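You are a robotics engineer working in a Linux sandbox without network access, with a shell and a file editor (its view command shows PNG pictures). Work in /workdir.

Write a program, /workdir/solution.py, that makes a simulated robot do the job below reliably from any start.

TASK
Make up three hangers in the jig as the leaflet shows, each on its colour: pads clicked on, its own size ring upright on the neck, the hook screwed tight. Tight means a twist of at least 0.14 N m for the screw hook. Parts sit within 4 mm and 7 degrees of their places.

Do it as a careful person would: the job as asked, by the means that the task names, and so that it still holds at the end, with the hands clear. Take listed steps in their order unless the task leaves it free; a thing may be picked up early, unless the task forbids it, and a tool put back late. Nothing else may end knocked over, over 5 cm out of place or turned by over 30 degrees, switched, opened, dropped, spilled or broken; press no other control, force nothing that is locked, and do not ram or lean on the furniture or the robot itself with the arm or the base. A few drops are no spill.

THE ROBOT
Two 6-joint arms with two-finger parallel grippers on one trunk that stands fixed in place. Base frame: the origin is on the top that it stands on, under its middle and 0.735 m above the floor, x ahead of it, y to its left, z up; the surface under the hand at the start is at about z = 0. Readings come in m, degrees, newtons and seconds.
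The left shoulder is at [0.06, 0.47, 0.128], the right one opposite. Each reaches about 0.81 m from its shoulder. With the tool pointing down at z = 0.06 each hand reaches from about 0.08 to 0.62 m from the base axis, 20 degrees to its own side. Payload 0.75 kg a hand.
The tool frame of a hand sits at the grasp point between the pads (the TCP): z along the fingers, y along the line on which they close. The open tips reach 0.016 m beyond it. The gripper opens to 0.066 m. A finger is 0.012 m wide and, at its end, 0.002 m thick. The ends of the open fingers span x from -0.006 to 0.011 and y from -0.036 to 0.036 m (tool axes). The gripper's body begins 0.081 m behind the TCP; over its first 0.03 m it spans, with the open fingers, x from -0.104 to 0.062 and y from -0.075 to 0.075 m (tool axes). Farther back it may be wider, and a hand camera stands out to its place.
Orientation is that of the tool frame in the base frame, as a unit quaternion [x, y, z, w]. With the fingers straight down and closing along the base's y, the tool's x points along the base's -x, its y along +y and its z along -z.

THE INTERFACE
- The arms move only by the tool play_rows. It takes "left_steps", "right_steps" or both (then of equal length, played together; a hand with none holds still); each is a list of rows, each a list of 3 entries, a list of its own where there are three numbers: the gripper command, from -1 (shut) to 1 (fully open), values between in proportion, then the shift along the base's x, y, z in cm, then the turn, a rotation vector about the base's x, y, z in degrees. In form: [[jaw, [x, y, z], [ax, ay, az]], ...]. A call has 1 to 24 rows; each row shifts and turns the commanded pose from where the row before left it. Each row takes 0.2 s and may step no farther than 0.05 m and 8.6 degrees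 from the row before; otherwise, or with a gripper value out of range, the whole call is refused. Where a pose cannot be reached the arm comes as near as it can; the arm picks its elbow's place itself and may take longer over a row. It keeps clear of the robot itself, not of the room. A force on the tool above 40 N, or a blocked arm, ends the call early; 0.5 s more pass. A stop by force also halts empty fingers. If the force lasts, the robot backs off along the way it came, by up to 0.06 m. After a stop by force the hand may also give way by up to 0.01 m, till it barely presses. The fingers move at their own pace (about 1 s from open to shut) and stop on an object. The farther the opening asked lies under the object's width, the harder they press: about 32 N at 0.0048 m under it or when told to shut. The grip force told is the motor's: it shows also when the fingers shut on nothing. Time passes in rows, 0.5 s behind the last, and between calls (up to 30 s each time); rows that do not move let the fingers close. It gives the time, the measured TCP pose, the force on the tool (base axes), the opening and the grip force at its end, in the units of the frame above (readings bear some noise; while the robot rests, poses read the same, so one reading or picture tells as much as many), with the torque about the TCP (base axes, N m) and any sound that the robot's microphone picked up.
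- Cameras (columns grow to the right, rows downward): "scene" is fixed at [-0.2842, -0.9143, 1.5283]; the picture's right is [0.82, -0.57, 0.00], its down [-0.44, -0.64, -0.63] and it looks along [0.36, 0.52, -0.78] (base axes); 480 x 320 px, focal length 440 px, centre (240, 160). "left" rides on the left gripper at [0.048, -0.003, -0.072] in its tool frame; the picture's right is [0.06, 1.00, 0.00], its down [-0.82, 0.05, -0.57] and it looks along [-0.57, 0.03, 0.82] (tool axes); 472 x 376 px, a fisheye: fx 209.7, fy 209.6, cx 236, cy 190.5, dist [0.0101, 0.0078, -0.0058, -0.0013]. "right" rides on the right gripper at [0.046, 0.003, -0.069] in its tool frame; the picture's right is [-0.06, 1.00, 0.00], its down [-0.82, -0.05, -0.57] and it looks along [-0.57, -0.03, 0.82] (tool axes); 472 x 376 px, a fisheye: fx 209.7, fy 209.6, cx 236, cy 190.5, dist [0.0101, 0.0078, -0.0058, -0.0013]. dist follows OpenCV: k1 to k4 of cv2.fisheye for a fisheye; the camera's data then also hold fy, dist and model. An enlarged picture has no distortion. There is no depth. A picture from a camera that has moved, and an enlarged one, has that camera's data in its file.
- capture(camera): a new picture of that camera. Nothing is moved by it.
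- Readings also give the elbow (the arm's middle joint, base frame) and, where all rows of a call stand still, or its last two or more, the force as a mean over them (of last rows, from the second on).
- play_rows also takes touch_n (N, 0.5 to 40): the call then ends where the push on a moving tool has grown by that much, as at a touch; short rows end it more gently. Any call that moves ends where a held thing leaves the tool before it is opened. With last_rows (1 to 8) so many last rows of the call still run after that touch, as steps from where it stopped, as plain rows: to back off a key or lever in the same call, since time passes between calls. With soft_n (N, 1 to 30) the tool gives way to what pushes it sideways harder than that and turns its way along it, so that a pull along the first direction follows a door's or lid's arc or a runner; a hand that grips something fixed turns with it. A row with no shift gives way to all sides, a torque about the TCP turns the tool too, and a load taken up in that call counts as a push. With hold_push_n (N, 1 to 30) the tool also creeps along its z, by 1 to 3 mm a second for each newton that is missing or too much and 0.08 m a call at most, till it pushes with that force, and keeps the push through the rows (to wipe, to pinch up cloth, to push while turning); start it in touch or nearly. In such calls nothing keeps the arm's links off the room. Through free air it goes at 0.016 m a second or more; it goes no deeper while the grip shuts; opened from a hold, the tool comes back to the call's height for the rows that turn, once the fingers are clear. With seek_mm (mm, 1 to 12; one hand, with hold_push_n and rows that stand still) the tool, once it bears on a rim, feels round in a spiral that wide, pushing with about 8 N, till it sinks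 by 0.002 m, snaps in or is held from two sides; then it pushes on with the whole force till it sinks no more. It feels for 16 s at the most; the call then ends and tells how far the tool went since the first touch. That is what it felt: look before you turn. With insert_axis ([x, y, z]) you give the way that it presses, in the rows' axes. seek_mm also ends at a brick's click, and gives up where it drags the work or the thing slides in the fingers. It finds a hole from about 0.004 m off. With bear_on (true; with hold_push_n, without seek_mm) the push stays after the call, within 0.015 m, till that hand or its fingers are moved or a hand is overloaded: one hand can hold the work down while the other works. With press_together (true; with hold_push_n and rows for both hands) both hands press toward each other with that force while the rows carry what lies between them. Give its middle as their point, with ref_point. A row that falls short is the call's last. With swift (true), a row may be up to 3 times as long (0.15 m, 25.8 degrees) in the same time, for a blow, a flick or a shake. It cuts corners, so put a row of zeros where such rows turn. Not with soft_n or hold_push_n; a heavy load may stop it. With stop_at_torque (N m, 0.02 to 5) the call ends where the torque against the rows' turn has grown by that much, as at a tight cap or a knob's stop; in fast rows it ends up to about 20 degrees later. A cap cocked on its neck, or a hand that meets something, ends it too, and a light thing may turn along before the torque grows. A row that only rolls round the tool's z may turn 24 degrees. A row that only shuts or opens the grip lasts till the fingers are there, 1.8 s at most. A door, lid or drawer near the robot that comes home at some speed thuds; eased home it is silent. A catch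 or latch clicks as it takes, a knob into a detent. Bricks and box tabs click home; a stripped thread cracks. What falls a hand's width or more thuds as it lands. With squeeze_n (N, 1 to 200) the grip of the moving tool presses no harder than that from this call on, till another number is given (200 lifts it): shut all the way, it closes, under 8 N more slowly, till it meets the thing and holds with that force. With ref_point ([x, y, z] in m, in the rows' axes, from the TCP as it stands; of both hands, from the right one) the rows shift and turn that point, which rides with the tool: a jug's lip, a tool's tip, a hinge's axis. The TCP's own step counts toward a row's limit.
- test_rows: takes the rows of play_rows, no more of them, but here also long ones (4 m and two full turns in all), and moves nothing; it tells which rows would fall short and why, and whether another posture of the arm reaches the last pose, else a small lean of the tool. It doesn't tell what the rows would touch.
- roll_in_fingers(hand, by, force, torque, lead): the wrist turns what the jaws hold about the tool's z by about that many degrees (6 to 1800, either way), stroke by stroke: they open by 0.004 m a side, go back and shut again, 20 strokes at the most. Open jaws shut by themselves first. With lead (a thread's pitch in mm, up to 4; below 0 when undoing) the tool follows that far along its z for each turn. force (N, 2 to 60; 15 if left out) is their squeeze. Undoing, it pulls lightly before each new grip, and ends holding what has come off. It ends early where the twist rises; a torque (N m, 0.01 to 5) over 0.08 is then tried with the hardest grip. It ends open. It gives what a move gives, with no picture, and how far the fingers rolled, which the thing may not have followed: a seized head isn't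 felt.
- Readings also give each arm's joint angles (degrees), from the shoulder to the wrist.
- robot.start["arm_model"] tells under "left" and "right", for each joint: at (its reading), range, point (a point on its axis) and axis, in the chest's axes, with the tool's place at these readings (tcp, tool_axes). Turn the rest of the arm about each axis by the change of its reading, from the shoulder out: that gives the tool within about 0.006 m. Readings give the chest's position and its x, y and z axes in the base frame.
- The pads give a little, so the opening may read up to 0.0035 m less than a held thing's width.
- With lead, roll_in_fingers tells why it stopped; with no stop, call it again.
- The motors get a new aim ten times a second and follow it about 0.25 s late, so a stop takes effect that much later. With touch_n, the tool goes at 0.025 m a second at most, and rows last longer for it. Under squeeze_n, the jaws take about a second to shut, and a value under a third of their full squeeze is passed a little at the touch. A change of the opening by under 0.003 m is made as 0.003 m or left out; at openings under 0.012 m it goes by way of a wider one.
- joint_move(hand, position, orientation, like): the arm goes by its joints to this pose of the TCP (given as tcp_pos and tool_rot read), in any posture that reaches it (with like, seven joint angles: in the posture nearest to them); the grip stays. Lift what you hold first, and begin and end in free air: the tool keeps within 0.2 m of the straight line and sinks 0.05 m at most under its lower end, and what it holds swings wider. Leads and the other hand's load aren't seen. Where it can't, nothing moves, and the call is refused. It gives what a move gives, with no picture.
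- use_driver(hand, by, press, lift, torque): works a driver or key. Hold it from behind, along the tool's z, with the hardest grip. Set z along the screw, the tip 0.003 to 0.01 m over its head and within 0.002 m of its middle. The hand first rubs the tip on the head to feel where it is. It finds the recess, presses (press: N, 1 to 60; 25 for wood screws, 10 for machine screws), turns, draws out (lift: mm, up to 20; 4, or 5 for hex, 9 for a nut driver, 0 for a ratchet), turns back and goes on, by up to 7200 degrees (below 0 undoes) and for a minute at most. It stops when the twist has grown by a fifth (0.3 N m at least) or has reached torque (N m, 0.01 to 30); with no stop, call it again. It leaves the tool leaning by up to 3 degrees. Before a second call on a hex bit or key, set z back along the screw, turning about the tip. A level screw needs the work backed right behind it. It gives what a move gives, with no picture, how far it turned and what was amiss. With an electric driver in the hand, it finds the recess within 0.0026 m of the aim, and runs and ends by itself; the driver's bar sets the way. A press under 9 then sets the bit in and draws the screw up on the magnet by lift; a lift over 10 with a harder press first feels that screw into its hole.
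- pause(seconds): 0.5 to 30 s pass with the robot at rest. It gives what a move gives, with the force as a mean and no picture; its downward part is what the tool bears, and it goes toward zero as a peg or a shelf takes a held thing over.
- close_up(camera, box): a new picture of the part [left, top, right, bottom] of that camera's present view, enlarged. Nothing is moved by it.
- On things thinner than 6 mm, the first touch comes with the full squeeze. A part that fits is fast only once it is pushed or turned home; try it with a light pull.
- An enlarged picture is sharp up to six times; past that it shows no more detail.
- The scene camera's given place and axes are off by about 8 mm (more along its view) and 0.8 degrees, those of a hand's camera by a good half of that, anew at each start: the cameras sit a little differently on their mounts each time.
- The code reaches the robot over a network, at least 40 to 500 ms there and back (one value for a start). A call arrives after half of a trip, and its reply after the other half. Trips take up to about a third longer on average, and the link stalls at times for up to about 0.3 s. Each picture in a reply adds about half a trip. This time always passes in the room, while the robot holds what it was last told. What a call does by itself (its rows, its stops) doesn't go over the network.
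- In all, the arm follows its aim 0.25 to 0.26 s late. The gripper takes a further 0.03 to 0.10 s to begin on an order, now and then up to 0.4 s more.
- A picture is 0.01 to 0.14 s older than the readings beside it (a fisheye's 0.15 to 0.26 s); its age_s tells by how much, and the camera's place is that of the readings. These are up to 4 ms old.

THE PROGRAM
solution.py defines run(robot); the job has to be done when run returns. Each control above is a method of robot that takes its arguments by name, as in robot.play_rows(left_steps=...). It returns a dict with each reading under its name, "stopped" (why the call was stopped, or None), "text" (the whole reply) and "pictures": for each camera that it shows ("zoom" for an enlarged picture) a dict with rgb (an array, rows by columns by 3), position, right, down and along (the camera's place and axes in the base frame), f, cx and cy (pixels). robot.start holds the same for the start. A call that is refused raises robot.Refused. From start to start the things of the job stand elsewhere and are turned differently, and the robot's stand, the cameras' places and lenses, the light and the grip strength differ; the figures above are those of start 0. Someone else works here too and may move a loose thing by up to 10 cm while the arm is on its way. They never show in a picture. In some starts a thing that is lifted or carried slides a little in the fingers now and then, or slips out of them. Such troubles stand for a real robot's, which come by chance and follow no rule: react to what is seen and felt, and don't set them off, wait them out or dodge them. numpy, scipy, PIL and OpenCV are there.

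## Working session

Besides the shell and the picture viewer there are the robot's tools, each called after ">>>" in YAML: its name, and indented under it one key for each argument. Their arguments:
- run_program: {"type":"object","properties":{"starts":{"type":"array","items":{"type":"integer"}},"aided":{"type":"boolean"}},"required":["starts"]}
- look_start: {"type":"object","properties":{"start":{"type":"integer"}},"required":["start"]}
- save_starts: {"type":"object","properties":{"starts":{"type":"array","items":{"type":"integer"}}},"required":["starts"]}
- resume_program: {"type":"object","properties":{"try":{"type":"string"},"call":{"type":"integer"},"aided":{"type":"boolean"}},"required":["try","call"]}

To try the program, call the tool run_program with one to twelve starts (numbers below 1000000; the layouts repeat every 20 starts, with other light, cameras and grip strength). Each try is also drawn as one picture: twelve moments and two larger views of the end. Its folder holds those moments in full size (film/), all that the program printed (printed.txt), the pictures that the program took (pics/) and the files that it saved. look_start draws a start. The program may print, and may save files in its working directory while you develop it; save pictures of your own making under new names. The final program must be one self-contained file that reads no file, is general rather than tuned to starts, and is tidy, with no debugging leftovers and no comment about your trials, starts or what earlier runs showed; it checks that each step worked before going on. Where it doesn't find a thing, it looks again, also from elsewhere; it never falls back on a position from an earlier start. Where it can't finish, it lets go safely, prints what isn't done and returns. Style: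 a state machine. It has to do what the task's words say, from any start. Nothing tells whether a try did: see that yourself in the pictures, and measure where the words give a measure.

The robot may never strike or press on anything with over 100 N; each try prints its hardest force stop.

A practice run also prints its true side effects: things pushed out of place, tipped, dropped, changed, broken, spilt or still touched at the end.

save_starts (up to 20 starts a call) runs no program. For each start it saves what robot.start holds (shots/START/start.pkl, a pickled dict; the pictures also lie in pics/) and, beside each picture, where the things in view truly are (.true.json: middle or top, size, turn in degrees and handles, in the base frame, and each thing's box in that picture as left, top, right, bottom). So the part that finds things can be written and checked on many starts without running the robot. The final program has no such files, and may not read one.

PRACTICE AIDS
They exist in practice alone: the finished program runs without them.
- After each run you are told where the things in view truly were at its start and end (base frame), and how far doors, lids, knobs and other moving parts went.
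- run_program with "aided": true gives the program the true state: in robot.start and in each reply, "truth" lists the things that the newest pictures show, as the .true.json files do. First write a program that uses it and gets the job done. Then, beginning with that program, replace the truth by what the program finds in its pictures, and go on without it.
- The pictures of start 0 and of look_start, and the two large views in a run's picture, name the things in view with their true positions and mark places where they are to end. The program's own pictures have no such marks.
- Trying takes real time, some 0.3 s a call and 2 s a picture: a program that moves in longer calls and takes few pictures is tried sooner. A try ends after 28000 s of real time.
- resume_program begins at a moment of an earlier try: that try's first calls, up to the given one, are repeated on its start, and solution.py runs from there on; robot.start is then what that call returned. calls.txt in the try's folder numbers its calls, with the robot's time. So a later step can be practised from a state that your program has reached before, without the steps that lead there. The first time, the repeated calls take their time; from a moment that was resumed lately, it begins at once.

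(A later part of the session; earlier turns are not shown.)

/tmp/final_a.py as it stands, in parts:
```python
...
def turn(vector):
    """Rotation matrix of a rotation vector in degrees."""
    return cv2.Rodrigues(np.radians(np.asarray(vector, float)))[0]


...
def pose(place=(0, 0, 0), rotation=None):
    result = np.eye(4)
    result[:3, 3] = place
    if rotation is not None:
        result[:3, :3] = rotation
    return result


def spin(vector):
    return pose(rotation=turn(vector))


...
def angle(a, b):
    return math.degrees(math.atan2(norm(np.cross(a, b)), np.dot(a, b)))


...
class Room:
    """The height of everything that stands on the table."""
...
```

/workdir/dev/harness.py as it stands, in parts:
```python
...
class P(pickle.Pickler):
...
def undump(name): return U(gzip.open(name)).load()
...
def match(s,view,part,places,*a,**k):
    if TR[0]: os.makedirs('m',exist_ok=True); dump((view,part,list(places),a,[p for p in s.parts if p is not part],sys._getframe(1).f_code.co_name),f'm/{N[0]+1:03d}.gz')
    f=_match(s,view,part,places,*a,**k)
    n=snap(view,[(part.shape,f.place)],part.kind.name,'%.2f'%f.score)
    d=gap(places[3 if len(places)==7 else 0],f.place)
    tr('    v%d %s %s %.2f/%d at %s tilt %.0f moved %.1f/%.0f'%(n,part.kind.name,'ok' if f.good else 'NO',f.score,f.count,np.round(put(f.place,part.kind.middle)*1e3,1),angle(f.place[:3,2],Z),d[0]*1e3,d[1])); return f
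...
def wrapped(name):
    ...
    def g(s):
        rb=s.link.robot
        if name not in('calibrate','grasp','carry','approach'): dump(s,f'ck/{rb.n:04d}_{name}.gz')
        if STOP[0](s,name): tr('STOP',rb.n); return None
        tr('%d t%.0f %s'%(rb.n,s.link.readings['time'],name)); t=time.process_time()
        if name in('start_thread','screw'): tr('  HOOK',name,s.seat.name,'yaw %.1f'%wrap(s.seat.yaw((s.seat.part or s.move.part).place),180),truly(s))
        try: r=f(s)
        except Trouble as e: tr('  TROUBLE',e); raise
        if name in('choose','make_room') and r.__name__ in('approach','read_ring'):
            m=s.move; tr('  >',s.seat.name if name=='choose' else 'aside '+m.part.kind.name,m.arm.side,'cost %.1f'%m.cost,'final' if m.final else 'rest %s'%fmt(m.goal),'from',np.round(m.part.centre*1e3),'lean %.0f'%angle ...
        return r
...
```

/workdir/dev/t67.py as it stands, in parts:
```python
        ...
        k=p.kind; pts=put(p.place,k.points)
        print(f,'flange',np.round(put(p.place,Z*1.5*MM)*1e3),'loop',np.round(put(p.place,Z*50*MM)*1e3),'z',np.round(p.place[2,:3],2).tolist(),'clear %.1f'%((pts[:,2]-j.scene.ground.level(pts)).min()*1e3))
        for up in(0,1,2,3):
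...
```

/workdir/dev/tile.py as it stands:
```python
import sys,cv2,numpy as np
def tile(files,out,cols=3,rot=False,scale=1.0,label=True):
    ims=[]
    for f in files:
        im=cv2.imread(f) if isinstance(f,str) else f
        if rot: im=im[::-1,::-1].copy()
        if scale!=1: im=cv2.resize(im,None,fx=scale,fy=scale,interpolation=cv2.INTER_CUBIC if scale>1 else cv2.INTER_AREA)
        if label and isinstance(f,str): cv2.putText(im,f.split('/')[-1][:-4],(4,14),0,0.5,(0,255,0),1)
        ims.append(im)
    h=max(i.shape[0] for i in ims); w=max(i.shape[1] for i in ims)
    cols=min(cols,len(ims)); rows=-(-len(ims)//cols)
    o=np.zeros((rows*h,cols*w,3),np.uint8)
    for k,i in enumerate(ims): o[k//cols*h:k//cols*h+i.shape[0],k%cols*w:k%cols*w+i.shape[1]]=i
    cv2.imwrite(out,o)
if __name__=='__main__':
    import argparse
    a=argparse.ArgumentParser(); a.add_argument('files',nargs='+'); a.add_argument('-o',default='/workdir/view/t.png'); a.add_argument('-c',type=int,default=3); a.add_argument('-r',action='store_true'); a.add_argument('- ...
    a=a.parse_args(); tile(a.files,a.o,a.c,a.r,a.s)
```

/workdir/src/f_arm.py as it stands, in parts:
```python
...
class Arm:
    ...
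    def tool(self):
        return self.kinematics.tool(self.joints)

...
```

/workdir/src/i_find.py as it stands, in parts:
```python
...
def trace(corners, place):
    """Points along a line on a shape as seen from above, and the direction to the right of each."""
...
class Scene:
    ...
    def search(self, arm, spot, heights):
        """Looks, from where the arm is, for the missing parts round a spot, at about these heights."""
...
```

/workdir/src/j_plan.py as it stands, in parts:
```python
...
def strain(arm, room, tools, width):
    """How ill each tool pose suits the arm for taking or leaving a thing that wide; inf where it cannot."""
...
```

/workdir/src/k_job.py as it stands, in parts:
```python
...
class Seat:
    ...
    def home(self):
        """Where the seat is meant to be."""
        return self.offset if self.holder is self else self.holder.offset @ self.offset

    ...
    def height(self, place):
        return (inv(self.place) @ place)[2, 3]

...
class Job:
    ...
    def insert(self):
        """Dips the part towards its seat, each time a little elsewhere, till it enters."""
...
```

```bash
cd /workdir; for s in 128 110 122; do echo "== $s"; awk '/> hook of/{p=1} p' runs/094_start$s/trace.txt | grep -vE "twist|bearings|follow|peck|shift| (choose|grasp|approach|leave|review|inspect)$" | cut -c1-150 | head -90; done
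```

```text
== 128
  > hook of the blue hanger left cost 8.0 final from [-222. -200.    9.] lean 57 cpu 0
    v143 hook ok 0.54/296 at [-220.5 -200.5    7. ] tilt 96 moved 3.8/3
    v144 hook ok 0.77/242 at [-221.1 -200.    39. ] tilt 96 moved 1.1/4
603 t806 carry
607 t815 insert
    v145 hook ok 0.50/245 at [ 78.2   0.8 176.1] tilt 1 moved 0.2/0
    v146 hook ok 0.45/245 at [ 78.2   0.8 176.1] tilt 1 moved 0.2/0
    v148 hook ok 0.41/248 at [ 79.5   1.  148.9] tilt 1 moved 0.3/1
    v149 hook ok 0.44/248 at [ 79.5   0.9 148.9] tilt 1 moved 0.3/1
612 t820 start_thread
  HOOK start_thread hook of the blue hanger yaw 2.5 blue hanger z75.0 y90.0 t0 | screw hook z183.0 y92.0 t1
    swivel 10 left [1.6, -4.6, 10.2] 0.0183
    PULL v150 True rise 4.2 3.0:0.67/18 4.6:0.52/21 blue hanger z79.0 y90.0 t1 | screw hook z160.0 y82.0 t1
619 t830 check
    v152 hook ok 0.45/285 at [ 80.6  -0.8 149.1] tilt 1 moved 0.7/1
621 t830 screw
  HOOK screw hook of the blue hanger yaw -8.1 blue hanger z75.0 y90.0 t0 | screw hook z156.0 y82.0 t0
    ! 707 stopped in row 19 (left hand): the torque grew by the amount asked; the commanded pose is now the measured one
722 t1074 check
    v156 hook ok 0.46/278 at [ 80.8  -1.  143.1] tilt 0 moved 0.4/16
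  > hook of the red hanger right cost 5.4 final from [   9. -349.   18.] lean 33 cpu 0
    v157 hook ok 0.70/271 at [   9.8 -347.2   18. ] tilt 97 moved 2.1/1
    v158 hook ok 0.88/215 at [  10.  -346.1   52.7] tilt 96 moved 0.7/3
738 t1096 carry
742 t1106 insert
    v159 hook ok 0.61/224 at [ -0.2  -0.3 175.3] tilt 0 moved 0.4/1
    v161 hook ok 0.56/221 at [ -3.1   0.2 173.8] tilt 1 moved 0.2/1
    v162 hook ok 0.56/219 at [ -3.1   0.2 173.8] tilt 1 moved 0.1/1
    v164 hook ok 0.67/221 at [ -1.4  -0.1 174. ] tilt 1 moved 0.2/0
    v166 hook ok 0.63/219 at [ -1.9   0.3 173.9] tilt 0 moved 0.3/0
    v168 hook ok 0.64/215 at [ -1.8   0.1 174.1] tilt 1 moved 0.1/0
    v170 hook ok 0.63/221 at [ -0.8   0.1 176.9] tilt 0 moved 0.1/0
    v172 hook ok 0.65/215 at [ -0.9  -1.  174. ] tilt 1 moved 0.4/1
    v174 hook ok 0.65/215 at [ -2.4  -0.2 174.8] tilt 0 moved 0.2/0
    v176 hook ok 0.66/216 at [ -0.9  -0.4 174.5] tilt 1 moved 0.1/0
    v178 hook ok 0.61/211 at [  1.8   0.2 148.7] tilt 0 moved 0.3/0
795 t1163 start_thread
  HOOK start_thread hook of the red hanger yaw 1.5 red hanger z75.0 y90.0 t0 | screw hook z182.0 y90.0 t1
    swivel 10 right [-2.2, -8.5, 5.4] 0.0183
    PULL v179 True rise 3.1 3.0:0.86/22 3.6:0.95/20 red hanger z78.0 y90.0 t0 | screw hook z159.0 y81.0 t0
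802 t1173 check
    v181 hook ok 0.50/268 at [ -0.8   0.8 148.7] tilt 0 moved 0.9/1
804 t1173 screw
  HOOK screw hook of the red hanger yaw -9.4 red hanger z75.0 y90.0 t0 | screw hook z156.0 y81.0 t0
    ! 893 stopped in row 19 (left hand): the torque grew by the amount asked; the commanded pose is now the measured one
908 t1416 check
    v185 hook ok 0.48/282 at [  0.1  -0.4 142.8] tilt 0 moved 0.6/17
  > hook of the yellow hanger right cost 10.0 rest [-201.5  -11.9   13.2] [ 57 -99 -85] from [ 141. -374.   18.] lean 10 cpu 2
    v186 hook ok 0.62/330 at [ 141.2 -373.2   18.1] tilt 96 moved 0.5/1
    v187 hook ok 0.92/243 at [ 141.  -373.7   52.3] tilt 96 moved 0.3/2
925 t1444 carry
930 t1458 put_down
    v188 hook ok 0.90/246 at [-222.6   -2.3   37.7] tilt 99 moved 0.0/0
  > hook of the yellow hanger left cost 4.6 final from [-222.    0.    9.] lean 44 cpu 0
    v189 hook ok 0.41/280 at [-221.8    1.2    7.3] tilt 97 moved 3.2/2
    v190 hook ok 0.43/283 at [-221.9    1.3    7.4] tilt 97 moved 17.9/2
    v191 hook ok 0.58/240 at [-223.     0.6   41.9] tilt 95 moved 0.6/4
    v192 hook ok 0.59/239 at [-222.9    0.6   41.9] tilt 95 moved 0.6/4
950 t1490 carry
  TROUBLE the grip does not suit the goal
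carry: the grip does not suit the goal
950 t1490 recover
950 t1490 unload
953 t1495 carry
956 t1502 put_down
    v193 hook ok 0.72/239 at [  0.9 241.3  49.7] tilt 99 moved 0.1/1
  > hook of the yellow hanger left cost 4.5 final from [  0. 240.  20.] lean 44 cpu 0
    v195 hook ok 0.52/279 at [  1.4 241.4  18. ] tilt 97 moved 3.6/3
    v196 hook ok 0.53/280 at [  1.4 241.2  18. ] tilt 97 moved 16.3/3
    v197 hook ok 0.74/244 at [  2.5 241.4  52.9] tilt 96 moved 0.6/2
979 t1535 carry
  TROUBLE the grip does not suit the goal
carry: the grip does not suit the goal
979 t1535 recover
979 t1535 unload
979 t1535 carry
983 t1545 put_down
    v198 hook ok 0.78/246 at [  0.7 238.7  49.6] tilt 99 moved 0.5/1
  > hook of the yellow hanger left cost 4.5 final from [  0. 240.  20.] lean 44 cpu 0
    v200 hook ok 0.59/282 at [  0.7 238.7  18.3] tilt 96 moved 3.2/3
    v201 hook ok 0.74/244 at [  0.7 237.9  54.4] tilt 96 moved 0.1/2
1004 t1573 carry
  TROUBLE the grip does not suit the goal
carry: the grip does not suit the goal
1004 t1573 recover
1004 t1573 unload
1004 t1573 carry
1007 t1579 put_down
    v202 hook ok 0.60/244 at [-223.9   88.4   40.4] tilt 98 moved 0.5/1
  > hook of the yellow hanger left cost 4.6 final from [-222.   90.    9.] lean 44 cpu 0
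== 110
  > hook of the blue hanger right cost 12.2 final from [ -69. -213.   18.] lean 37 cpu 2
    v126 hook ok 0.71/296 at [ -69.5 -212.9   18. ] tilt 97 moved 0.8/1
    v127 hook ok 0.90/225 at [ -71.  -212.4   51.9] tilt 96 moved 1.0/3
563 t668 carry
567 t677 insert
    v128 hook ok 0.65/222 at [ 80.2   2.3 176.4] tilt 0 moved 0.3/0
    v130 hook ok 0.62/221 at [ 78.2   0.9 172.8] tilt 0 moved 0.1/0
    v132 hook ok 0.68/202 at [ 80.2   1.5 148.7] tilt 0 moved 0.5/1
578 t687 start_thread
  HOOK start_thread hook of the blue hanger yaw 1.6 blue hanger z75.0 y90.0 t0 | screw hook z180.0 y91.0 t0
580 t690 check
    v134 hook ok 0.83/298 at [ 79.6   1.7 149. ] tilt 1 moved 0.7/1
582 t690 screw
  HOOK screw hook of the blue hanger yaw 1.2 blue hanger z75.0 y90.0 t0 | screw hook z156.0 y91.0 t0
    ! 671 stopped in row 21 (left hand): the torque grew by the amount asked; the commanded pose is now the measured one
682 t922 check
    v138 hook ok 0.49/285 at [ 80.2  -0.1 143.2] tilt 0 moved 0.2/3
  > hook of the red hanger right cost 6.1 final from [ -19. -418.   15.] lean 40 cpu 0
    v139 hook ok 0.64/288 at [ -18.8 -417.5   14.7] tilt 106 moved 0.5/1
    v140 hook ok 0.83/246 at [ -16.9 -419.2   49.8] tilt 105 moved 0.3/1
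698 t943 carry
702 t952 insert
    v141 hook ok 0.48/245 at [ -2.9   2.6 175.7] tilt 1 moved 0.8/1
    v142 hook ok 0.45/245 at [ -2.9   2.6 175.8] tilt 1 moved 0.7/1
    v144 hook ok 0.53/248 at [  0.3  -1.4 174. ] tilt 0 moved 0.1/0
    v145 hook ok 0.48/248 at [  0.3  -1.4 174. ] tilt 0 moved 0.1/0
    v147 hook ok 0.56/245 at [ -3.3   0.3 172. ] tilt 1 moved 0.2/1
    v148 hook ok 0.47/244 at [ -3.2   0.3 172. ] tilt 0 moved 0.3/1
    v150 hook ok 0.53/246 at [ -0.4  -2.2 173.8] tilt 1 moved 0.1/0
    v151 hook ok 0.44/246 at [ -0.3  -2.2 173.8] tilt 1 moved 0.0/0
    v153 hook ok 0.54/247 at [  0.   -0.2 148.9] tilt 1 moved 0.5/2
    v154 hook ok 0.45/247 at [  0.   -0.2 148.9] tilt 1 moved 0.5/2
725 t975 start_thread
  HOOK start_thread hook of the red hanger yaw 1.4 red hanger z75.0 y-90.0 t0 | screw hook z181.0 y91.0 t2
    swivel 14 right [-2.8, -11.5, 6.1] 0.0182
    PULL v155 True rise 6.5 -2.7:0.36/33 7.9:0.45/20 red hanger z81.0 y-90.0 t1 | screw hook z162.0 y78.0 t1
732 t984 check
    v157 hook ok 0.60/272 at [ -0.5   0.8 148.4] tilt 0 moved 0.9/1
734 t984 screw
  HOOK screw hook of the red hanger yaw -11.4 red hanger z75.0 y-90.0 t0 | screw hook z156.0 y78.0 t0
    ! 823 stopped in row 18 (left hand): the torque grew by the amount asked; the commanded pose is now the measured one
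    ! 826 stopped in row 1 (left hand): the held thing left the tool; the commanded pose is now the measured one
835 t1220 check
    v161 hook ok 0.62/284 at [ -0.6  -0.2 143.5] tilt 0 moved 0.7/1
  > hook of the yellow hanger right cost 9.1 final from [-171. -313.   15.] lean 62 cpu 2
    v162 hook ok 0.73/305 at [-171.5 -312.8   14.6] tilt 106 moved 0.6/6
    v163 hook ok 0.71/245 at [-171.7 -310.2   49. ] tilt 105 moved 0.2/2
851 t1244 carry
855 t1253 insert
    v164 hook ok 0.60/244 at [-82.9   1.1 177.1] tilt 0 moved 0.4/0
    v166 hook ok 0.46/247 at [-79.3  -1.  170.6] tilt 4 moved 0.4/4
    v167 hook ok 0.59/247 at [-79.1  -1.  171.2] tilt 4 moved 0.2/4
    v169 hook ok 0.48/247 at [-79.1   0.5 173.8] tilt 1 moved 2.5/2
    v170 hook ok 0.47/254 at [-80.5  -0.6 177.8] tilt 4 moved 2.8/6
    v172 hook ok 0.50/251 at [-81.8   0.1 175.7] tilt 0 moved 1.1/1
    v173 hook ok 0.62/252 at [-82.6  -0.3 176.7] tilt 2 moved 3.0/3
    v175 hook ok 0.49/247 at [-80.3  -0.5 177.3] tilt 1 moved 0.4/1
    v176 hook ok 0.62/253 at [-81.   -0.9 178.7] tilt 4 moved 2.0/3
    v178 hook ok 0.48/252 at [-81.3  -0.1 177.9] tilt 0 moved 0.4/1
    v179 hook ok 0.58/254 at [-81.9  -0.5 179.2] tilt 3 moved 2.6/3
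    v181 hook ok 0.46/249 at [-80.2  -2.1 175.2] tilt 0 moved 0.1/0
    v182 hook ok 0.59/253 at [-80.7  -2.5 176.3] tilt 3 moved 2.0/3
    v184 hook ok 0.54/253 at [-82.6  -0.6 177. ] tilt 3 moved 1.9/3
    v185 hook ok 0.62/253 at [-82.6  -0.7 177.2] tilt 3 moved 2.0/3
  TROUBLE the hook has tipped too far in the fingers
insert: the hook has tipped too far in the fingers
899 t1297 recover
899 t1297 unload
899 t1297 carry
903 t1306 put_down
    v187 hook ok 0.64/249 at [  37.  -249.7   50.4] tilt 97 moved 0.6/3
  > hook of the yellow hanger right cost 7.9 final from [  40. -250.   20.] lean 55 cpu 0
    v189 hook ok 0.68/298 at [  41.6 -250.6   18.4] tilt 97 moved 3.2/3
    v190 hook ok 0.73/241 at [  40.4 -248.3   51.1] tilt 96 moved 0.5/2
924 t1331 carry
928 t1341 insert
    v191 hook NO 0.39/235 at [-81.1  -1.8 178.7] tilt 1 moved 2.5/1
    v192 hook ok 0.47/239 at [-81.4  -1.9 178.9] tilt 1 moved 2.7/2
    v194 hook ok 0.60/237 at [-78.3   0.8 148.6] tilt 1 moved 0.3/1
933 t1345 start_thread
  HOOK start_thread hook of the yellow hanger yaw 2.6 yellow hanger z75.0 y90.0 t0 | screw hook z183.0 y92.0 t5
935 t1348 check
    v196 hook ok 0.60/289 at [-80.    0.5 148.9] tilt 0 moved 0.4/0
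937 t1348 screw
  HOOK screw hook of the yellow hanger yaw 2.1 yellow hanger z75.0 y90.0 t0 | screw hook z156.0 y92.0 t0
    ! 1026 stopped in row 20 (left hand): the torque grew by the amount asked; the commanded pose is now the measured one
    ! 1031 stopped in row 1 (left hand): the held thing left the tool; the commanded pose is now the measured one
1039 t1583 check
    v200 hook ok 0.63/303 at [-80.4   0.1 143.8] tilt 1 moved 1.3/1
1056 t1598 finish
== 122
  > hook of the blue hanger right cost 11.7 final from [ 110. -428.   11.] lean 28 cpu 2
    v124 hook ok 0.65/307 at [ 110.4 -427.    11.5] tilt 85 moved 1.1/0
    v125 hook ok 0.78/208 at [ 111.4 -427.7   45.9] tilt 84 moved 0.5/1
597 t888 carry
600 t896 insert
    v126 hook ok 0.53/200 at [ 75.9   2.2 176.8] tilt 2 moved 1.7/3
    v127 hook ok 0.58/197 at [ 75.9   2.2 176.8] tilt 2 moved 1.8/4
    v129 hook ok 0.56/199 at [ 76.9   2.3 173.3] tilt 1 moved 0.1/1
    v130 hook ok 0.58/211 at [ 71.1   1.2 174.3] tilt 9 moved 9.6/9
    v132 hook ok 0.54/201 at [ 78.9   1.4 173.9] tilt 1 moved 0.2/0
    v133 hook ok 0.60/208 at [ 73.9   0.4 174.6] tilt 8 moved 8.0/7
    v135 hook ok 0.56/199 at [ 78.1   2.7 173.8] tilt 1 moved 0.0/0
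    v136 hook ok 0.58/199 at [ 78.1   2.7 173.8] tilt 1 moved 0.1/0
    v138 hook ok 0.67/198 at [ 79.4   1.5 148.4] tilt 4 moved 4.3/4
623 t926 start_thread
  HOOK start_thread hook of the blue hanger yaw 0.6 blue hanger z75.0 y90.0 t0 | screw hook z180.0 y90.0 t1
625 t929 check
    v140 hook ok 0.81/287 at [ 79.4   2.2 148.8] tilt 1 moved 0.7/1
627 t929 screw
  HOOK screw hook of the blue hanger yaw 0.0 blue hanger z75.0 y90.0 t0 | screw hook z156.0 y90.0 t0
    ! 715 stopped in row 20 (left hand): the torque grew by the amount asked; the commanded pose is now the measured one
731 t1189 check
    v144 hook ok 0.42/278 at [ 80.8   1.5 143.6] tilt 0 moved 0.4/12
  > hook of the red hanger right cost 5.4 final from [ 133. -316.   18.] lean 33 cpu 0
    v145 hook ok 0.57/274 at [ 133.1 -315.8   18.3] tilt 96 moved 0.7/1
    v146 hook ok 0.68/227 at [ 132.3 -314.6   52.5] tilt 95 moved 0.6/2
747 t1215 carry
751 t1226 insert
    v147 hook ok 0.46/231 at [ -2.5   0.2 175.2] tilt 2 moved 1.2/3
    v148 hook ok 0.41/233 at [ -2.6   0.3 174.9] tilt 4 moved 0.4/5
    v150 hook ok 0.50/232 at [ -1.2  -0.2 173.3] tilt 1 moved 0.4/3
    v151 hook ok 0.51/238 at [  0.5   0.7 172.4] tilt 5 moved 1.2/6
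    v153 hook ok 0.43/234 at [ -3.3   0.  174. ] tilt 2 moved 0.3/2
    v154 hook ok 0.57/238 at [ -1.1   1.3 173.1] tilt 5 moved 0.8/5
    v156 hook ok 0.44/233 at [ -2.2   0.3 175. ] tilt 1 moved 0.3/3
    v157 hook ok 0.58/234 at [ -0.3   1.9 173.7] tilt 7 moved 1.2/7
    v159 hook ok 0.46/231 at [ -3.6   1.4 176.7] tilt 0 moved 0.2/2
    v160 hook ok 0.49/232 at [ -3.1   1.9 176.2] tilt 3 moved 0.7/5
    v162 hook ok 0.45/235 at [ -1.1  -0.3 174.6] tilt 1 moved 0.3/1
    v163 hook ok 0.58/234 at [  0.6   1.  173.7] tilt 8 moved 1.3/8
    v165 hook ok 0.45/236 at [ -1.9   0.4 173.7] tilt 0 moved 0.1/0
    v166 hook ok 0.56/236 at [ -0.3   1.7 172.7] tilt 7 moved 1.2/7
    v168 hook ok 0.47/239 at [ -3.4   1.3 174.9] tilt 2 moved 0.3/3
    v169 hook ok 0.48/236 at [ -2.6   2.1 175.1] tilt 11 moved 4.0/12
    v171 hook ok 0.47/243 at [ -0.6   0.2 173.8] tilt 2 moved 0.3/1
    v172 hook ok 0.52/245 at [  1.4   1.4 172.8] tilt 10 moved 1.5/10
    v174 hook ok 0.47/246 at [ -3.9   0.1 174.5] tilt 1 moved 0.3/1
    v175 hook ok 0.58/247 at [ -1.5   2.2 173. ] tilt 10 moved 1.5/10
    v177 hook ok 0.49/242 at [ -0.7   1.3 174.2] tilt 1 moved 0.3/1
    v178 hook ok 0.55/244 at [  1.2   2.6 173.1] tilt 8 moved 1.3/8
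    v180 hook ok 0.45/242 at [ -2.    1.  173.3] tilt 1 moved 0.3/1
    v181 hook ok 0.48/246 at [ -0.1   2.3 172.5] tilt 9 moved 1.2/9
    v183 hook ok 0.47/246 at [ -2.2   1.1 173.8] tilt 1 moved 0.4/1
    v184 hook ok 0.56/243 at [  0.2   3.2 172.4] tilt 10 moved 1.6/10
    v186 hook ok 0.50/233 at [ -3.8   1.7 173.2] tilt 2 moved 0.4/3
    v187 hook ok 0.52/241 at [ -1.9   3.  172.3] tilt 9 moved 1.2/10
    v189 hook ok 0.42/237 at [  0.1   0.9 173.7] tilt 1 moved 0.1/1
    v190 hook ok 0.44/232 at [  0.3   1.2 173.8] tilt 3 moved 0.5/3
    v192 hook ok 0.40/238 at [ -3.9   1.3 173.9] tilt 1 moved 0.1/0
    v193 hook ok 0.42/236 at [ -3.9   1.1 174.2] tilt 1 moved 0.5/2
    v195 hook ok 0.44/234 at [ -1.1  -0.1 174.1] tilt 2 moved 0.4/2
    v196 hook ok 0.47/242 at [ -1.    0.  173.3] tilt 1 moved 1.0/4
    v198 hook ok 0.53/204 at [  3.    0.6 148.4] tilt 1 moved 1.5/3
    v199 hook ok 0.42/206 at [  3.    0.6 148.4] tilt 1 moved 1.5/4
852 t1358 start_thread
  HOOK start_thread hook of the red hanger yaw -1.9 red hanger z75.0 y-90.0 t0 | screw hook z180.0 y88.0 t9
    swivel 10 right [-1.0, -9.7, 5.4] 0.0182
    PULL v200 True rise 3.7 2.2:0.36/22 3.8:0.33/21 red hanger z79.0 y-90.0 t2 | screw hook z160.0 y78.0 t2
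859 t1369 check
    v202 hook ok 0.54/268 at [ -1.5   1.1 148.3] tilt 1 moved 1.4/1
861 t1369 screw
  HOOK screw hook of the red hanger yaw -11.5 red hanger z75.0 y-90.0 t0 | screw hook z156.0 y78.0 t0
    ! 950 stopped in row 18 (left hand): the torque grew by the amount asked; the commanded pose is now the measured one
962 t1628 check
    v206 hook ok 0.52/285 at [  0.6   0.7 143.4] tilt 0 moved 0.4/0
  > hook of the yellow hanger right cost 8.2 final from [  50. -365.   18.] lean 52 cpu 2
    v207 hook ok 0.50/297 at [  51.7 -363.6   18. ] tilt 97 moved 1.5/1
    v208 hook ok 0.52/297 at [  51.7 -363.5   18. ] tilt 97 moved 14.3/1
    v209 hook ok 0.76/242 at [  51.9 -361.9   53.2] tilt 95 moved 0.6/1
978 t1655 carry
982 t1667 insert
    v210 hook NO 0.38/245 at [-84.3   0.9 179.3] tilt 2 moved 2.1/4
    v211 hook NO 0.36/246 at [-84.6   0.8 179.9] tilt 2 moved 2.7/3
    v213 hook NO 0.35/241 at [-81.1  -0.9 177.1] tilt 2 moved 2.1/2
    v214 hook ok 0.47/243 at [-79.4   0.8 174.2] tilt 5 moved 0.8/5
    v216 hook ok 0.39/244 at [-81.2   0.9 151.9] tilt 2 moved 2.0/2
    v217 hook ok 0.49/243 at [-80.1   1.8 149.4] tilt 4 moved 1.3/5
993 t1680 start_thread
  HOOK start_thread hook of the yellow hanger yaw 1.8 yellow hanger z75.0 y-90.0 t0 | screw hook z182.0 y92.0 t6
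995 t1684 check
```

```bash
cd /workdir; ls runs/*/trace.txt | sed 's/.*runs\///; s/_.*//' | uniq -c | awk '$1>3' | tr '\n' ';'; cat > dev/dips.py <<'E'
import sys,re,glob,numpy as np
for b in sys.argv[1:]:
    out=[];tr=[]
    for f in sorted(glob.glob(f'/workdir/runs/{b}_*/trace.txt')):
        L=open(f).read().split('\n'); hook=False; n=None; lean=None
        for l in L:
            if l.startswith('  > '): hook=l.startswith('  > hook')
            if re.match(r'\d+ t\d+ ',l):
                if n is not None: out.append(n); n=None
                if l.endswith(' insert') and hook: n=0
            if n is not None and ' follow ' in l: n+=1
            if hook and 'TROUBLE' in l: tr.append(l[10:34])
    from collections import Counter
    print(b,len(out),'mean %.1f'%np.mean(out),sorted(out),dict(Counter(tr)))
E
python3 dev/dips.py $(ls runs/*/trace.txt | sed 's/.*runs\///; s/_.*//' | uniq -c | awk '$1>3 && $2>=40{print $2}')
```

```text
      4 031;      8 033;     10 036;     10 042;     10 048;     12 054;     12 094;042 32 mean 3.0 [0, 1, 1, 1, 1, 1, 1, 1, 1, 1, 1, 1, 1, 1, 1, 2, 2, 2, 2, 2, 3, 3, 4, 4, 4, 4, 5, 6, 6, 9, 9, 14] {'there is no way to fetch': 9, 'the grip does not suit t': 1, 'the hook is not in the f': 5, 'the hook of the red hang': 2, 'the hook of the blue han': 4, 'the arm was stopped on i': 1}
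048 29 mean 2.7 [1, 1, 1, 1, 1, 1, 1, 1, 1, 1, 1, 1, 1, 1, 1, 2, 2, 2, 2, 2, 2, 2, 3, 3, 4, 6, 9, 9, 14] {'the hook is not in the f': 7}
054 36 mean 4.6 [1, 1, 1, 1, 1, 1, 1, 1, 1, 1, 1, 1, 1, 1, 2, 2, 2, 2, 3, 3, 4, 6, 6, 6, 6, 6, 6, 6, 8, 9, 9, 9, 9, 12, 14, 22] {'the hook of the red hang': 3, 'the grip does not suit t': 1, 'the arm was stopped on i': 1}
094 52 mean 3.7 [1, 1, 1, 1, 1, 1, 1, 1, 1, 1, 1, 1, 1, 1, 1, 1, 1, 1, 1, 1, 1, 2, 2, 2, 2, 2, 2, 2, 2, 2, 3, 3, 3, 4, 4, 4, 4, 4, 5, 6, 6, 6, 6, 8, 8, 8, 9, 9, 9, 11, 14, 17] {'the hook has tipped too ': 5, 'the yellow hanger is not': 2, 'there is no way to fetch': 1, 'the hook is not in the f': 3, 'the grip does not suit t': 3, 'the hook of the red hang': 1, 'the red hanger is not in': 1}
```

```bash
cd /workdir; cat > dev/t72.py <<'E'
import sys; sys.path.insert(0,'/workdir/dev')
from harness import *
for run in ('094_start128','094_start125','094_start98'):
    job=undump(f'/workdir/runs/{run}/ck/end.gz')
    hooks=[s for s in job.seats if s.kind is HOOK_KIND]
    base=[(s.kind.shapes[s.colour],s.home) for s in job.seats if s.kind is not HOOK_KIND]
    for a in job.arms: a.mishaps=np.zeros((0,6))
    K=HOOK_KIND; fl=K.widths>.01
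    print(run)
    for s in hooks:
        others=[o for o in hooks if o is not s]
        for pres in ([],[0],[1],[0,1]):
            room=Room(base+[(HOOK,others[k].home) for k in pres],job.scene.ground)
            def at(yaw,tilt=np.zeros(3)): return s.home@pose(Z*.006,turn(Z*yaw))@spin(tilt)
            out=[]
            for arm in job.arms:
                c=np.array([strain(arm,room,P@K.grips[fl],.02) for P in (at(2),at(-12),*(at(2,t*4) for t in (X,-X,Y,-Y)))])+K.costs[fl]
                out.append('%s n %3d min %4.1f | swivel n %3d %4.1f | robust n %3d %4.1f'%(arm.side[0],np.isfinite(c[0]).sum(),c[0].min(),np.isfinite(c[:2].max(0)).sum(),c[:2].max(0).min(),np.isfinite(c.max(0)).sum(),c.max(0).min()))
            print(' ',s.name[12:18],'%-12s'%','.join(others[k].name[12:15] for k in pres),'   '.join(out))
E
python3 dev/t72.py
```

```text
094_start128
  yellow              l n  99 min  1.9 | swivel n  79  1.9 | robust n  76  2.2   r n  17 min  2.9 | swivel n   9  3.4 | robust n   8  3.6
  yellow red          l n  71 min  1.9 | swivel n  67  1.9 | robust n  64  2.2   r n  17 min  2.9 | swivel n   9  3.4 | robust n   8  3.6
  yellow blu          l n  84 min  1.9 | swivel n  71  1.9 | robust n  68  2.2   r n  17 min  2.9 | swivel n   9  3.4 | robust n   8  3.6
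  yellow red,blu      l n  71 min  1.9 | swivel n  67  1.9 | robust n  64  2.2   r n  17 min  2.9 | swivel n   9  3.4 | robust n   8  3.6
  red ha              l n  96 min  1.8 | swivel n  68  1.9 | robust n  58  2.1   r n  42 min  3.4 | swivel n  24  4.3 | robust n  22  4.6
  red ha yel          l n  16 min  4.7 | swivel n   0  inf | robust n   0  inf   r n   0 min  inf | swivel n   0  inf | robust n   0  inf
  red ha blu          l n  80 min  1.8 | swivel n  68  1.9 | robust n  58  2.1   r n  42 min  3.4 | swivel n  24  4.3 | robust n  22  4.6
  red ha yel,blu      l n   0 min  inf | swivel n   0  inf | robust n   0  inf   r n   0 min  inf | swivel n   0  inf | robust n   0  inf
  blue h              l n  52 min  1.8 | swivel n  34  1.9 | robust n  26  2.1   r n  24 min  4.3 | swivel n   9  7.5 | robust n   9  7.5
  blue h yel          l n  22 min  1.8 | swivel n  14  1.9 | robust n  14  2.1   r n   9 min  4.3 | swivel n   1 24.4 | robust n   1 24.4
  blue h red          l n   0 min  inf | swivel n   0  inf | robust n   0  inf   r n   0 min  inf | swivel n   0  inf | robust n   0  inf
  blue h yel,red      l n   0 min  inf | swivel n   0  inf | robust n   0  inf   r n   0 min  inf | swivel n   0  inf | robust n   0  inf
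094_start125
  yellow              l n  80 min  1.8 | swivel n  60  1.8 | robust n  58  2.2   r n  44 min  1.9 | swivel n  22  2.6 | robust n  10  2.7
  yellow red          l n  56 min  1.8 | swivel n  52  1.8 | robust n  50  2.2   r n  38 min  1.9 | swivel n  16  2.6 | robust n  10  2.7
  yellow blu          l n  67 min  1.8 | swivel n  54  1.8 | robust n  52  2.2   r n  39 min  1.9 | swivel n  17  2.6 | robust n  10  2.7
  yellow red,blu      l n  56 min  1.8 | swivel n  52  1.8 | robust n  50  2.2   r n  38 min  1.9 | swivel n  16  2.6 | robust n  10  2.7
  red ha              l n  90 min  1.8 | swivel n  74  1.9 | robust n  62  2.1   r n  60 min  2.4 | swivel n  42  2.9 | robust n  36  3.2
  red ha yel          l n  10 min 16.3 | swivel n   0  inf | robust n   0  inf   r n   0 min  inf | swivel n   0  inf | robust n   0  inf
  red ha blu          l n  80 min  1.8 | swivel n  74  1.9 | robust n  62  2.1   r n  60 min  2.4 | swivel n  42  2.9 | robust n  36  3.2
  red ha yel,blu      l n   0 min  inf | swivel n   0  inf | robust n   0  inf   r n   0 min  inf | swivel n   0  inf | robust n   0  inf
  blue h              l n  50 min  1.9 | swivel n  32  1.9 | robust n  20  2.2   r n  30 min  2.9 | swivel n  14  3.6 | robust n  12  3.7
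  blue h yel          l n  20 min  1.9 | swivel n  12  1.9 | robust n  12  2.2   r n  13 min  2.9 | swivel n   4  4.0 | robust n   4  4.0
  blue h red          l n   0 min  inf | swivel n   0  inf | robust n   0  inf   r n   0 min  inf | swivel n   0  inf | robust n   0  inf
  blue h yel,red      l n   0 min  inf | swivel n   0  inf | robust n   0  inf   r n   0 min  inf | swivel n   0  inf | robust n   0  inf
094_start98
  yellow              l n  58 min  1.9 | swivel n  36  1.9 | robust n  26  2.7   r n  67 min  1.9 | swivel n  43  1.9 | robust n  28  2.2
  yellow red          l n  36 min  1.9 | swivel n  36  1.9 | robust n  26  2.7   r n  52 min  1.9 | swivel n  28  1.9 | robust n  20  2.2
  yellow blu          l n  45 min  1.9 | swivel n  36  1.9 | robust n  26  2.7   r n  59 min  1.9 | swivel n  35  1.9 | robust n  24  2.2
  yellow red,blu      l n  36 min  1.9 | swivel n  36  1.9 | robust n  26  2.7   r n  52 min  1.9 | swivel n  28  1.9 | robust n  20  2.2
  red ha              l n  68 min  1.9 | swivel n  62  1.9 | robust n  50  2.2   r n  80 min  1.9 | swivel n  52  1.9 | robust n  44  2.2
  red ha yel          l n   0 min  inf | swivel n   0  inf | robust n   0  inf   r n   0 min  inf | swivel n   0  inf | robust n   0  inf
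  red ha blu          l n  68 min  1.9 | swivel n  62  1.9 | robust n  50  2.2   r n  80 min  1.9 | swivel n  52  1.9 | robust n  44  2.2
  red ha yel,blu      l n   0 min  inf | swivel n   0  inf | robust n   0  inf   r n   0 min  inf | swivel n   0  inf | robust n   0  inf
  blue h              l n  30 min  2.4 | swivel n  26  2.4 | robust n  16  2.9   r n  42 min  2.0 | swivel n  22  2.9 | robust n  16  3.0
  blue h yel          l n  13 min  2.4 | swivel n  13  2.4 | robust n  10  2.9   r n  17 min  2.0 | swivel n   8  2.9 | robust n   8  3.0
  blue h red          l n   0 min  inf | swivel n   0  inf | robust n   0  inf   r n   0 min  inf | swivel n   0  inf | robust n   0  inf
  blue h yel,red      l n   0 min  inf | swivel n   0  inf | robust n   0  inf   r n   0 min  inf | swivel n   0  inf | robust n   0  inf
```

```bash
cd /workdir; grep -nE -B14 -A3 "PULL v269|PULL v275" runs/094_start112/trace.txt | cut -c1-170 | head -60; python3 dev/tile.py runs/094_start129/v/162_hangs.jpg runs/094_start129/v/176_hangs.jpg runs/094_start116/v/212_hangs.jpg runs/094_start112/v/269_hangs.jpg runs/094_start98/v/171_hangs.jpg runs/094_start84/v/183_hangs.jpg -c 3
```

```text
622-    peck [ 6.1  0.1 17.4] [0.8, 0.4, 9.2] 0.0182
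623-    v263 hook ok 0.59/246 at [-77.9   0.3 174.7] tilt 9 moved 1.8/9
624-    v264 follow 0.81 [-80.3  -1.4  31. ] lean 0.3
625-    peck [-0.7  1.4 11.3] [-0.3, 2.3, 10.2] 0.0182
626-    v265 hook ok 0.50/246 at [-83.1  -2.5 175.1] tilt 1 moved 0.5/1
627-    v266 hook ok 0.48/248 at [-83.1  -2.6 175.1] tilt 1 moved 0.5/1
628-    v267 follow 0.96 [-80.3  -1.3  31. ] lean 0.3
629-    peck [ 1.  -0.8  6.6] [-0.9, 0.8, 7.4] 0.0182
630-    v268 hook ok 0.62/238 at [-80.   -2.  149.9] tilt 0 moved 0.3/1
631-    peck [ 0.7 -0.7  6.7] [-0.9, 0.8, 7.4] 0.0182
632-1226 t1998 start_thread
633-  HOOK start_thread hook of the yellow hanger yaw 1.7 yellow hanger z75.0 y-90.0 t0 | screw hook z183.0 y92.0 t0
634-    shift [-75.7  -2.1 124.2] [-1.1, 2.3, 9.8]
635-    swivel 14 left [-1.9, -0.7, 6.6] 0.0182
636:    PULL v269 False rise 6.6 -0.6:0.88/43 0.5:0.78/41 yellow hanger z75.0 y-90.0 t0 | screw hook z165.0 y78.0 t0
637-1233 t2008 insert
638-    v270 hook ok 0.57/245 at [-80.7  -3.  178.7] tilt 1 moved 0.2/0
639-    v271 hook ok 0.54/246 at [-80.7  -3.  178.7] tilt 1 moved 0.3/1
640-    v272 follow 0.88 [-80.2  -1.7  31. ] lean 0.3
641-    peck [ 0.3 -0.4  6.6] [-0.8, 2.6, 7.6] 0.0182
642-    v273 hook ok 0.59/241 at [-80.6  -2.3 149.8] tilt 1 moved 0.2/1
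643-    v274 hook ok 0.56/240 at [-80.5  -2.4 149.7] tilt 1 moved 0.1/1
644-    peck [ 0.1 -0.4  6.6] [-0.8, 2.6, 7.6] 0.0182
645-1238 t2013 start_thread
646-  HOOK start_thread hook of the yellow hanger yaw 2.8 yellow hanger z75.0 y-90.0 t0 | screw hook z186.0 y92.0 t2
647-    shift [-76.2  -2.2 124.1] [0.1, 5.4, 11.5]
648-    swivel 14 left [-1.9, -0.4, 7.8] 0.0182
649:    PULL v275 False rise 5.6 0.2:0.80/40 1.6:0.88/40 yellow hanger z75.0 y-90.0 t0 | screw hook z163.0 y79.0 t0
650-1245 t2023 insert
651-    v276 hook ok 0.53/248 at [-81.4  -1.7 177.4] tilt 0 moved 0.2/0
652-    v277 hook ok 0.52/247 at [-81.4  -1.7 177.4] tilt 0 moved 0.2/0
```

View /workdir/view/t.png

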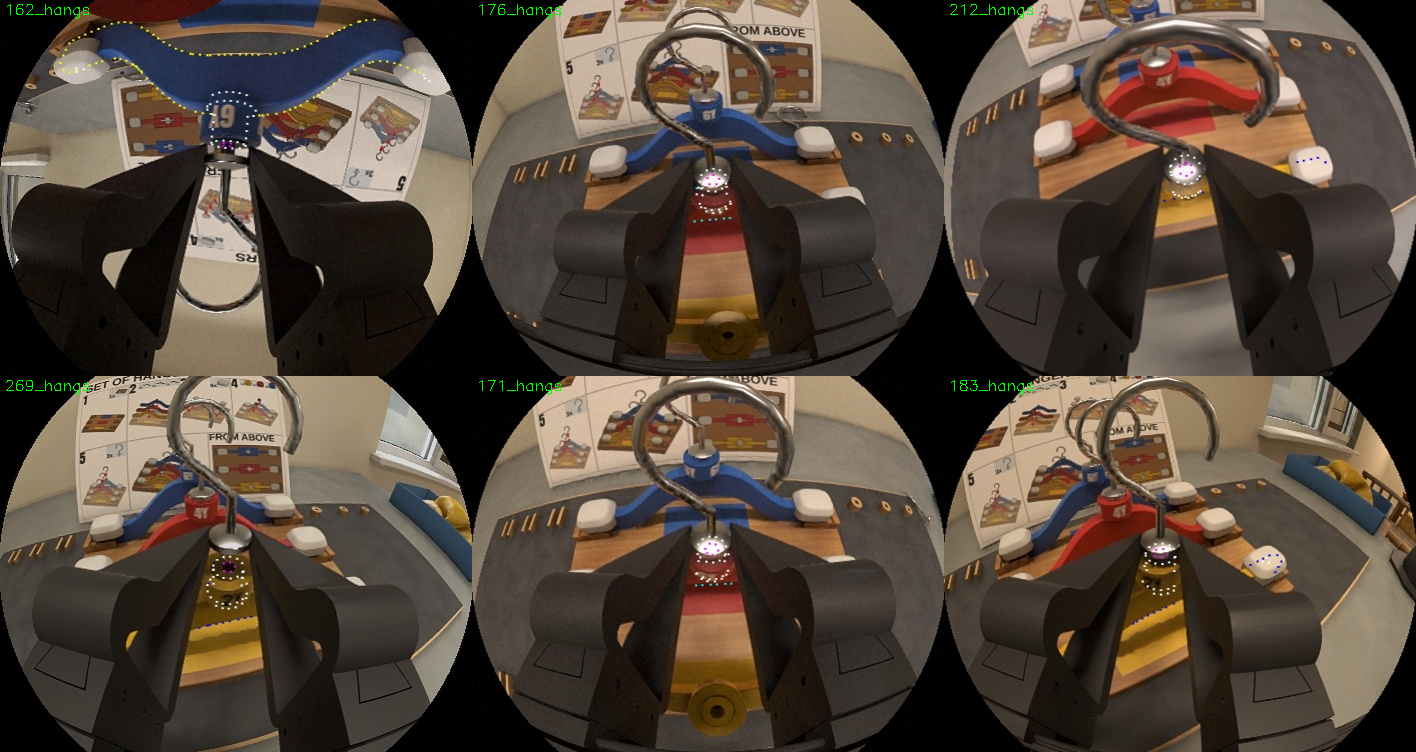

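```bash
cd /workdir; cat > dev/t73.py <<'E'
import sys; sys.path.insert(0,'/workdir/dev')
from harness import *
import re
tips=np.array([(x,y,z) for x,z in((-1.5,16),(8.53,16),(-1.5-16.6*.3,16-46*.3),(8.53+8.86*.3,16-46*.3)) for y in(-10,10)])*MM
for f in sorted(glob.glob('/workdir/runs/094_*/ck/*_start_thread.gz')):
    j=undump(f); n=int(os.path.basename(f)[:4])
    p=put(inv(j.held),tips)/MM
    low=p[:4,2].min()
    T=open(os.path.dirname(f)+'/../trace.txt').read(); i=T.index('\n%d t'%n); i=T.index('start_thread',i); seg=T[i:i+900].split('\n')[:6]
    pull=[l for l in seg if 'PULL' in l]
    true=''
    if pull:
        m=re.search(r'rise ([\d.]+).*hanger z([\d.]+).*hook z([\d.]+)',pull[0]); r,a,b=map(float,m.groups()); true='rise %.1f hanger +%.0f gap %.0f'%(r,a-75,b-a-81)
    a=j.arm
    print(f.split('/')[3][9:],n,j.seat.name[12:15],a.side[0],'clear %.1f'%(low+6+88.2-86.9),'plan %.1f'%(put(j.move.grip,tips)[:4,2].min()/MM+7.3),'lean %.0f'%angle(inv(j.held)[:3,2],-Z),'h %.1f'%(j.seat.height(a.tool@j.held)*1e3),'tip over ring %.1f'%((put(inv(j.seat.place)@a.tool,tips)[:4,2].min())*1e3+1.3),true)
E
python3 dev/t73.py
```

```text
110 578 blu r clear 1.0 plan 3.0 lean 66 h 5.6 tip over ring 0.6 
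110 725 red r clear 3.0 plan 3.2 lean 63 h 5.7 tip over ring 2.8 rise 6.5 hanger +6 gap 0
110 933 yel r clear 1.3 plan 2.7 lean 46 h 5.4 tip over ring 0.6 
112 621 blu r clear 5.1 plan 3.1 lean 64 h 5.8 tip over ring 4.9 rise 0.8 hanger +1 gap 0
112 639 blu r clear 4.9 plan 3.1 lean 63 h 5.6 tip over ring 4.5 rise 5.3 hanger +6 gap 0
112 775 red r clear -1.0 plan 2.8 lean 56 h 8.3 tip over ring 1.3 
112 933 yel l clear 1.1 plan 2.8 lean 53 h 5.9 tip over ring 0.9 rise 4.8 hanger +5 gap 0
112 1226 yel l clear 0.5 plan 2.7 lean 78 h 6.7 tip over ring 1.2 rise 6.6 hanger +0 gap 9
112 1238 yel l clear 0.6 plan 2.7 lean 79 h 6.6 tip over ring 1.2 rise 5.6 hanger +0 gap 7
116 604 blu r clear 4.2 plan 3.0 lean 55 h 6.0 tip over ring 4.3 rise 3.9 hanger +4 gap 0
116 765 red r clear 4.5 plan 2.8 lean 54 h 6.1 tip over ring 4.7 rise 3.5 hanger +3 gap 0
116 807 red r clear 3.2 plan 2.8 lean 62 h 5.9 tip over ring 3.0 rise 2.7 hanger +2 gap 0
116 1027 yel r clear 5.1 plan 2.7 lean 46 h 5.7 tip over ring 4.8 rise 3.1 hanger +3 gap 0
116 1039 yel r clear 5.1 plan 2.7 lean 45 h 5.3 tip over ring 4.4 rise 4.4 hanger +4 gap 0
122 623 blu r clear 5.0 plan 3.0 lean 70 h 5.3 tip over ring 3.9 
122 852 red r clear 2.0 plan 3.2 lean 63 h 5.2 tip over ring 1.1 rise 3.7 hanger +4 gap 0
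122 993 yel r clear 1.9 plan 3.1 lean 43 h 8.7 tip over ring 4.5 
124 703 blu l clear 3.3 plan 2.8 lean 56 h 5.8 tip over ring 3.1 rise 3.5 hanger +4 gap -1
124 835 red r clear 1.9 plan 3.2 lean 63 h 5.8 tip over ring 1.9 rise 3.7 hanger +4 gap 0
124 973 yel l clear 1.5 plan 3.2 lean 75 h 5.5 tip over ring 1.0 rise 3.5 hanger +4 gap 0
125 669 blu r clear 4.6 plan 3.0 lean 55 h 6.4 tip over ring 5.0 
125 847 red r clear 2.4 plan 2.8 lean 56 h 6.0 tip over ring 2.4 rise 3.1 hanger +3 gap 0
125 865 red r clear 2.3 plan 2.8 lean 55 h 6.0 tip over ring 2.2 rise 7.5 hanger +7 gap 0
125 1046 yel r clear 2.6 plan 2.7 lean 45 h 5.6 tip over ring 2.2 rise 6.5 hanger +6 gap 0
128 612 blu l clear 2.6 plan 3.1 lean 45 h 5.7 tip over ring 2.2 rise 4.2 hanger +4 gap 0
128 795 red r clear 2.4 plan 3.2 lean 65 h 5.5 tip over ring 1.9 rise 3.1 hanger +3 gap 0
128 1138 yel l clear 3.6 plan 2.8 lean 58 h 5.5 tip over ring 3.2 rise 5.4 hanger +5 gap 0
129 709 blu l clear 0.9 plan 2.8 lean 55 h 5.9 tip over ring 0.9 rise 3.5 hanger +4 gap 0
129 842 red r clear 4.1 plan 3.2 lean 63 h 5.7 tip over ring 3.8 rise 4.7 hanger +5 gap 0
129 854 red r clear 3.9 plan 3.2 lean 63 h 6.5 tip over ring 4.4 rise 10.6 hanger +0 gap 10
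129 878 red r clear 3.6 plan 3.2 lean 63 h 5.8 tip over ring 3.3 rise 1.7 hanger +2 gap 0
129 1969 yel l clear 2.9 plan 2.8 lean 56 h 5.9 tip over ring 2.9 rise 4.9 hanger +5 gap 0
132 656 blu r clear 4.0 plan 3.1 lean 64 h 5.7 tip over ring 3.7 rise 1.8 hanger +2 gap 0
132 842 red r clear 1.9 plan 2.8 lean 55 h 5.7 tip over ring 1.5 rise 7.9 hanger +8 gap 0
132 1019 yel l clear 2.5 plan 2.8 lean 54 h 5.7 tip over ring 2.1 rise 4.7 hanger +5 gap 0
75 573 blu r clear 2.7 plan 2.7 lean 41 h 6.4 tip over ring 3.1 rise 5.7 hanger +6 gap 0
75 716 red r clear 4.7 plan 3.2 lean 65 h 6.1 tip over ring 4.8 rise 3.9 hanger +4 gap 0
75 862 yel r clear 2.1 plan 2.7 lean 46 h 6.1 tip over ring 2.2 rise 4.4 hanger +5 gap 0
84 705 blu l clear 0.9 plan 3.0 lean 56 h 6.0 tip over ring 1.0 rise 3.5 hanger +4 gap -1
84 844 red r clear 1.4 plan 3.2 lean 65 h 6.0 tip over ring 1.4 rise 4.4 hanger +5 gap -1
84 981 yel l clear 1.7 plan 3.0 lean 76 h 5.2 tip over ring 0.9 rise 3.2 hanger +3 gap 0
98 607 blu r clear 1.4 plan 3.0 lean 57 h 6.1 tip over ring 1.5 rise 3.6 hanger +4 gap -1
98 765 red r clear 1.9 plan 2.8 lean 56 h 6.2 tip over ring 2.2 rise 4.1 hanger +4 gap 0
98 807 red r clear 2.4 plan 2.8 lean 75 h 7.5 tip over ring 4.1 
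98 950 yel r clear 4.1 plan 2.7 lean 45 h 5.8 tip over ring 3.9 rise 5.4 hanger +5 gap 0
```

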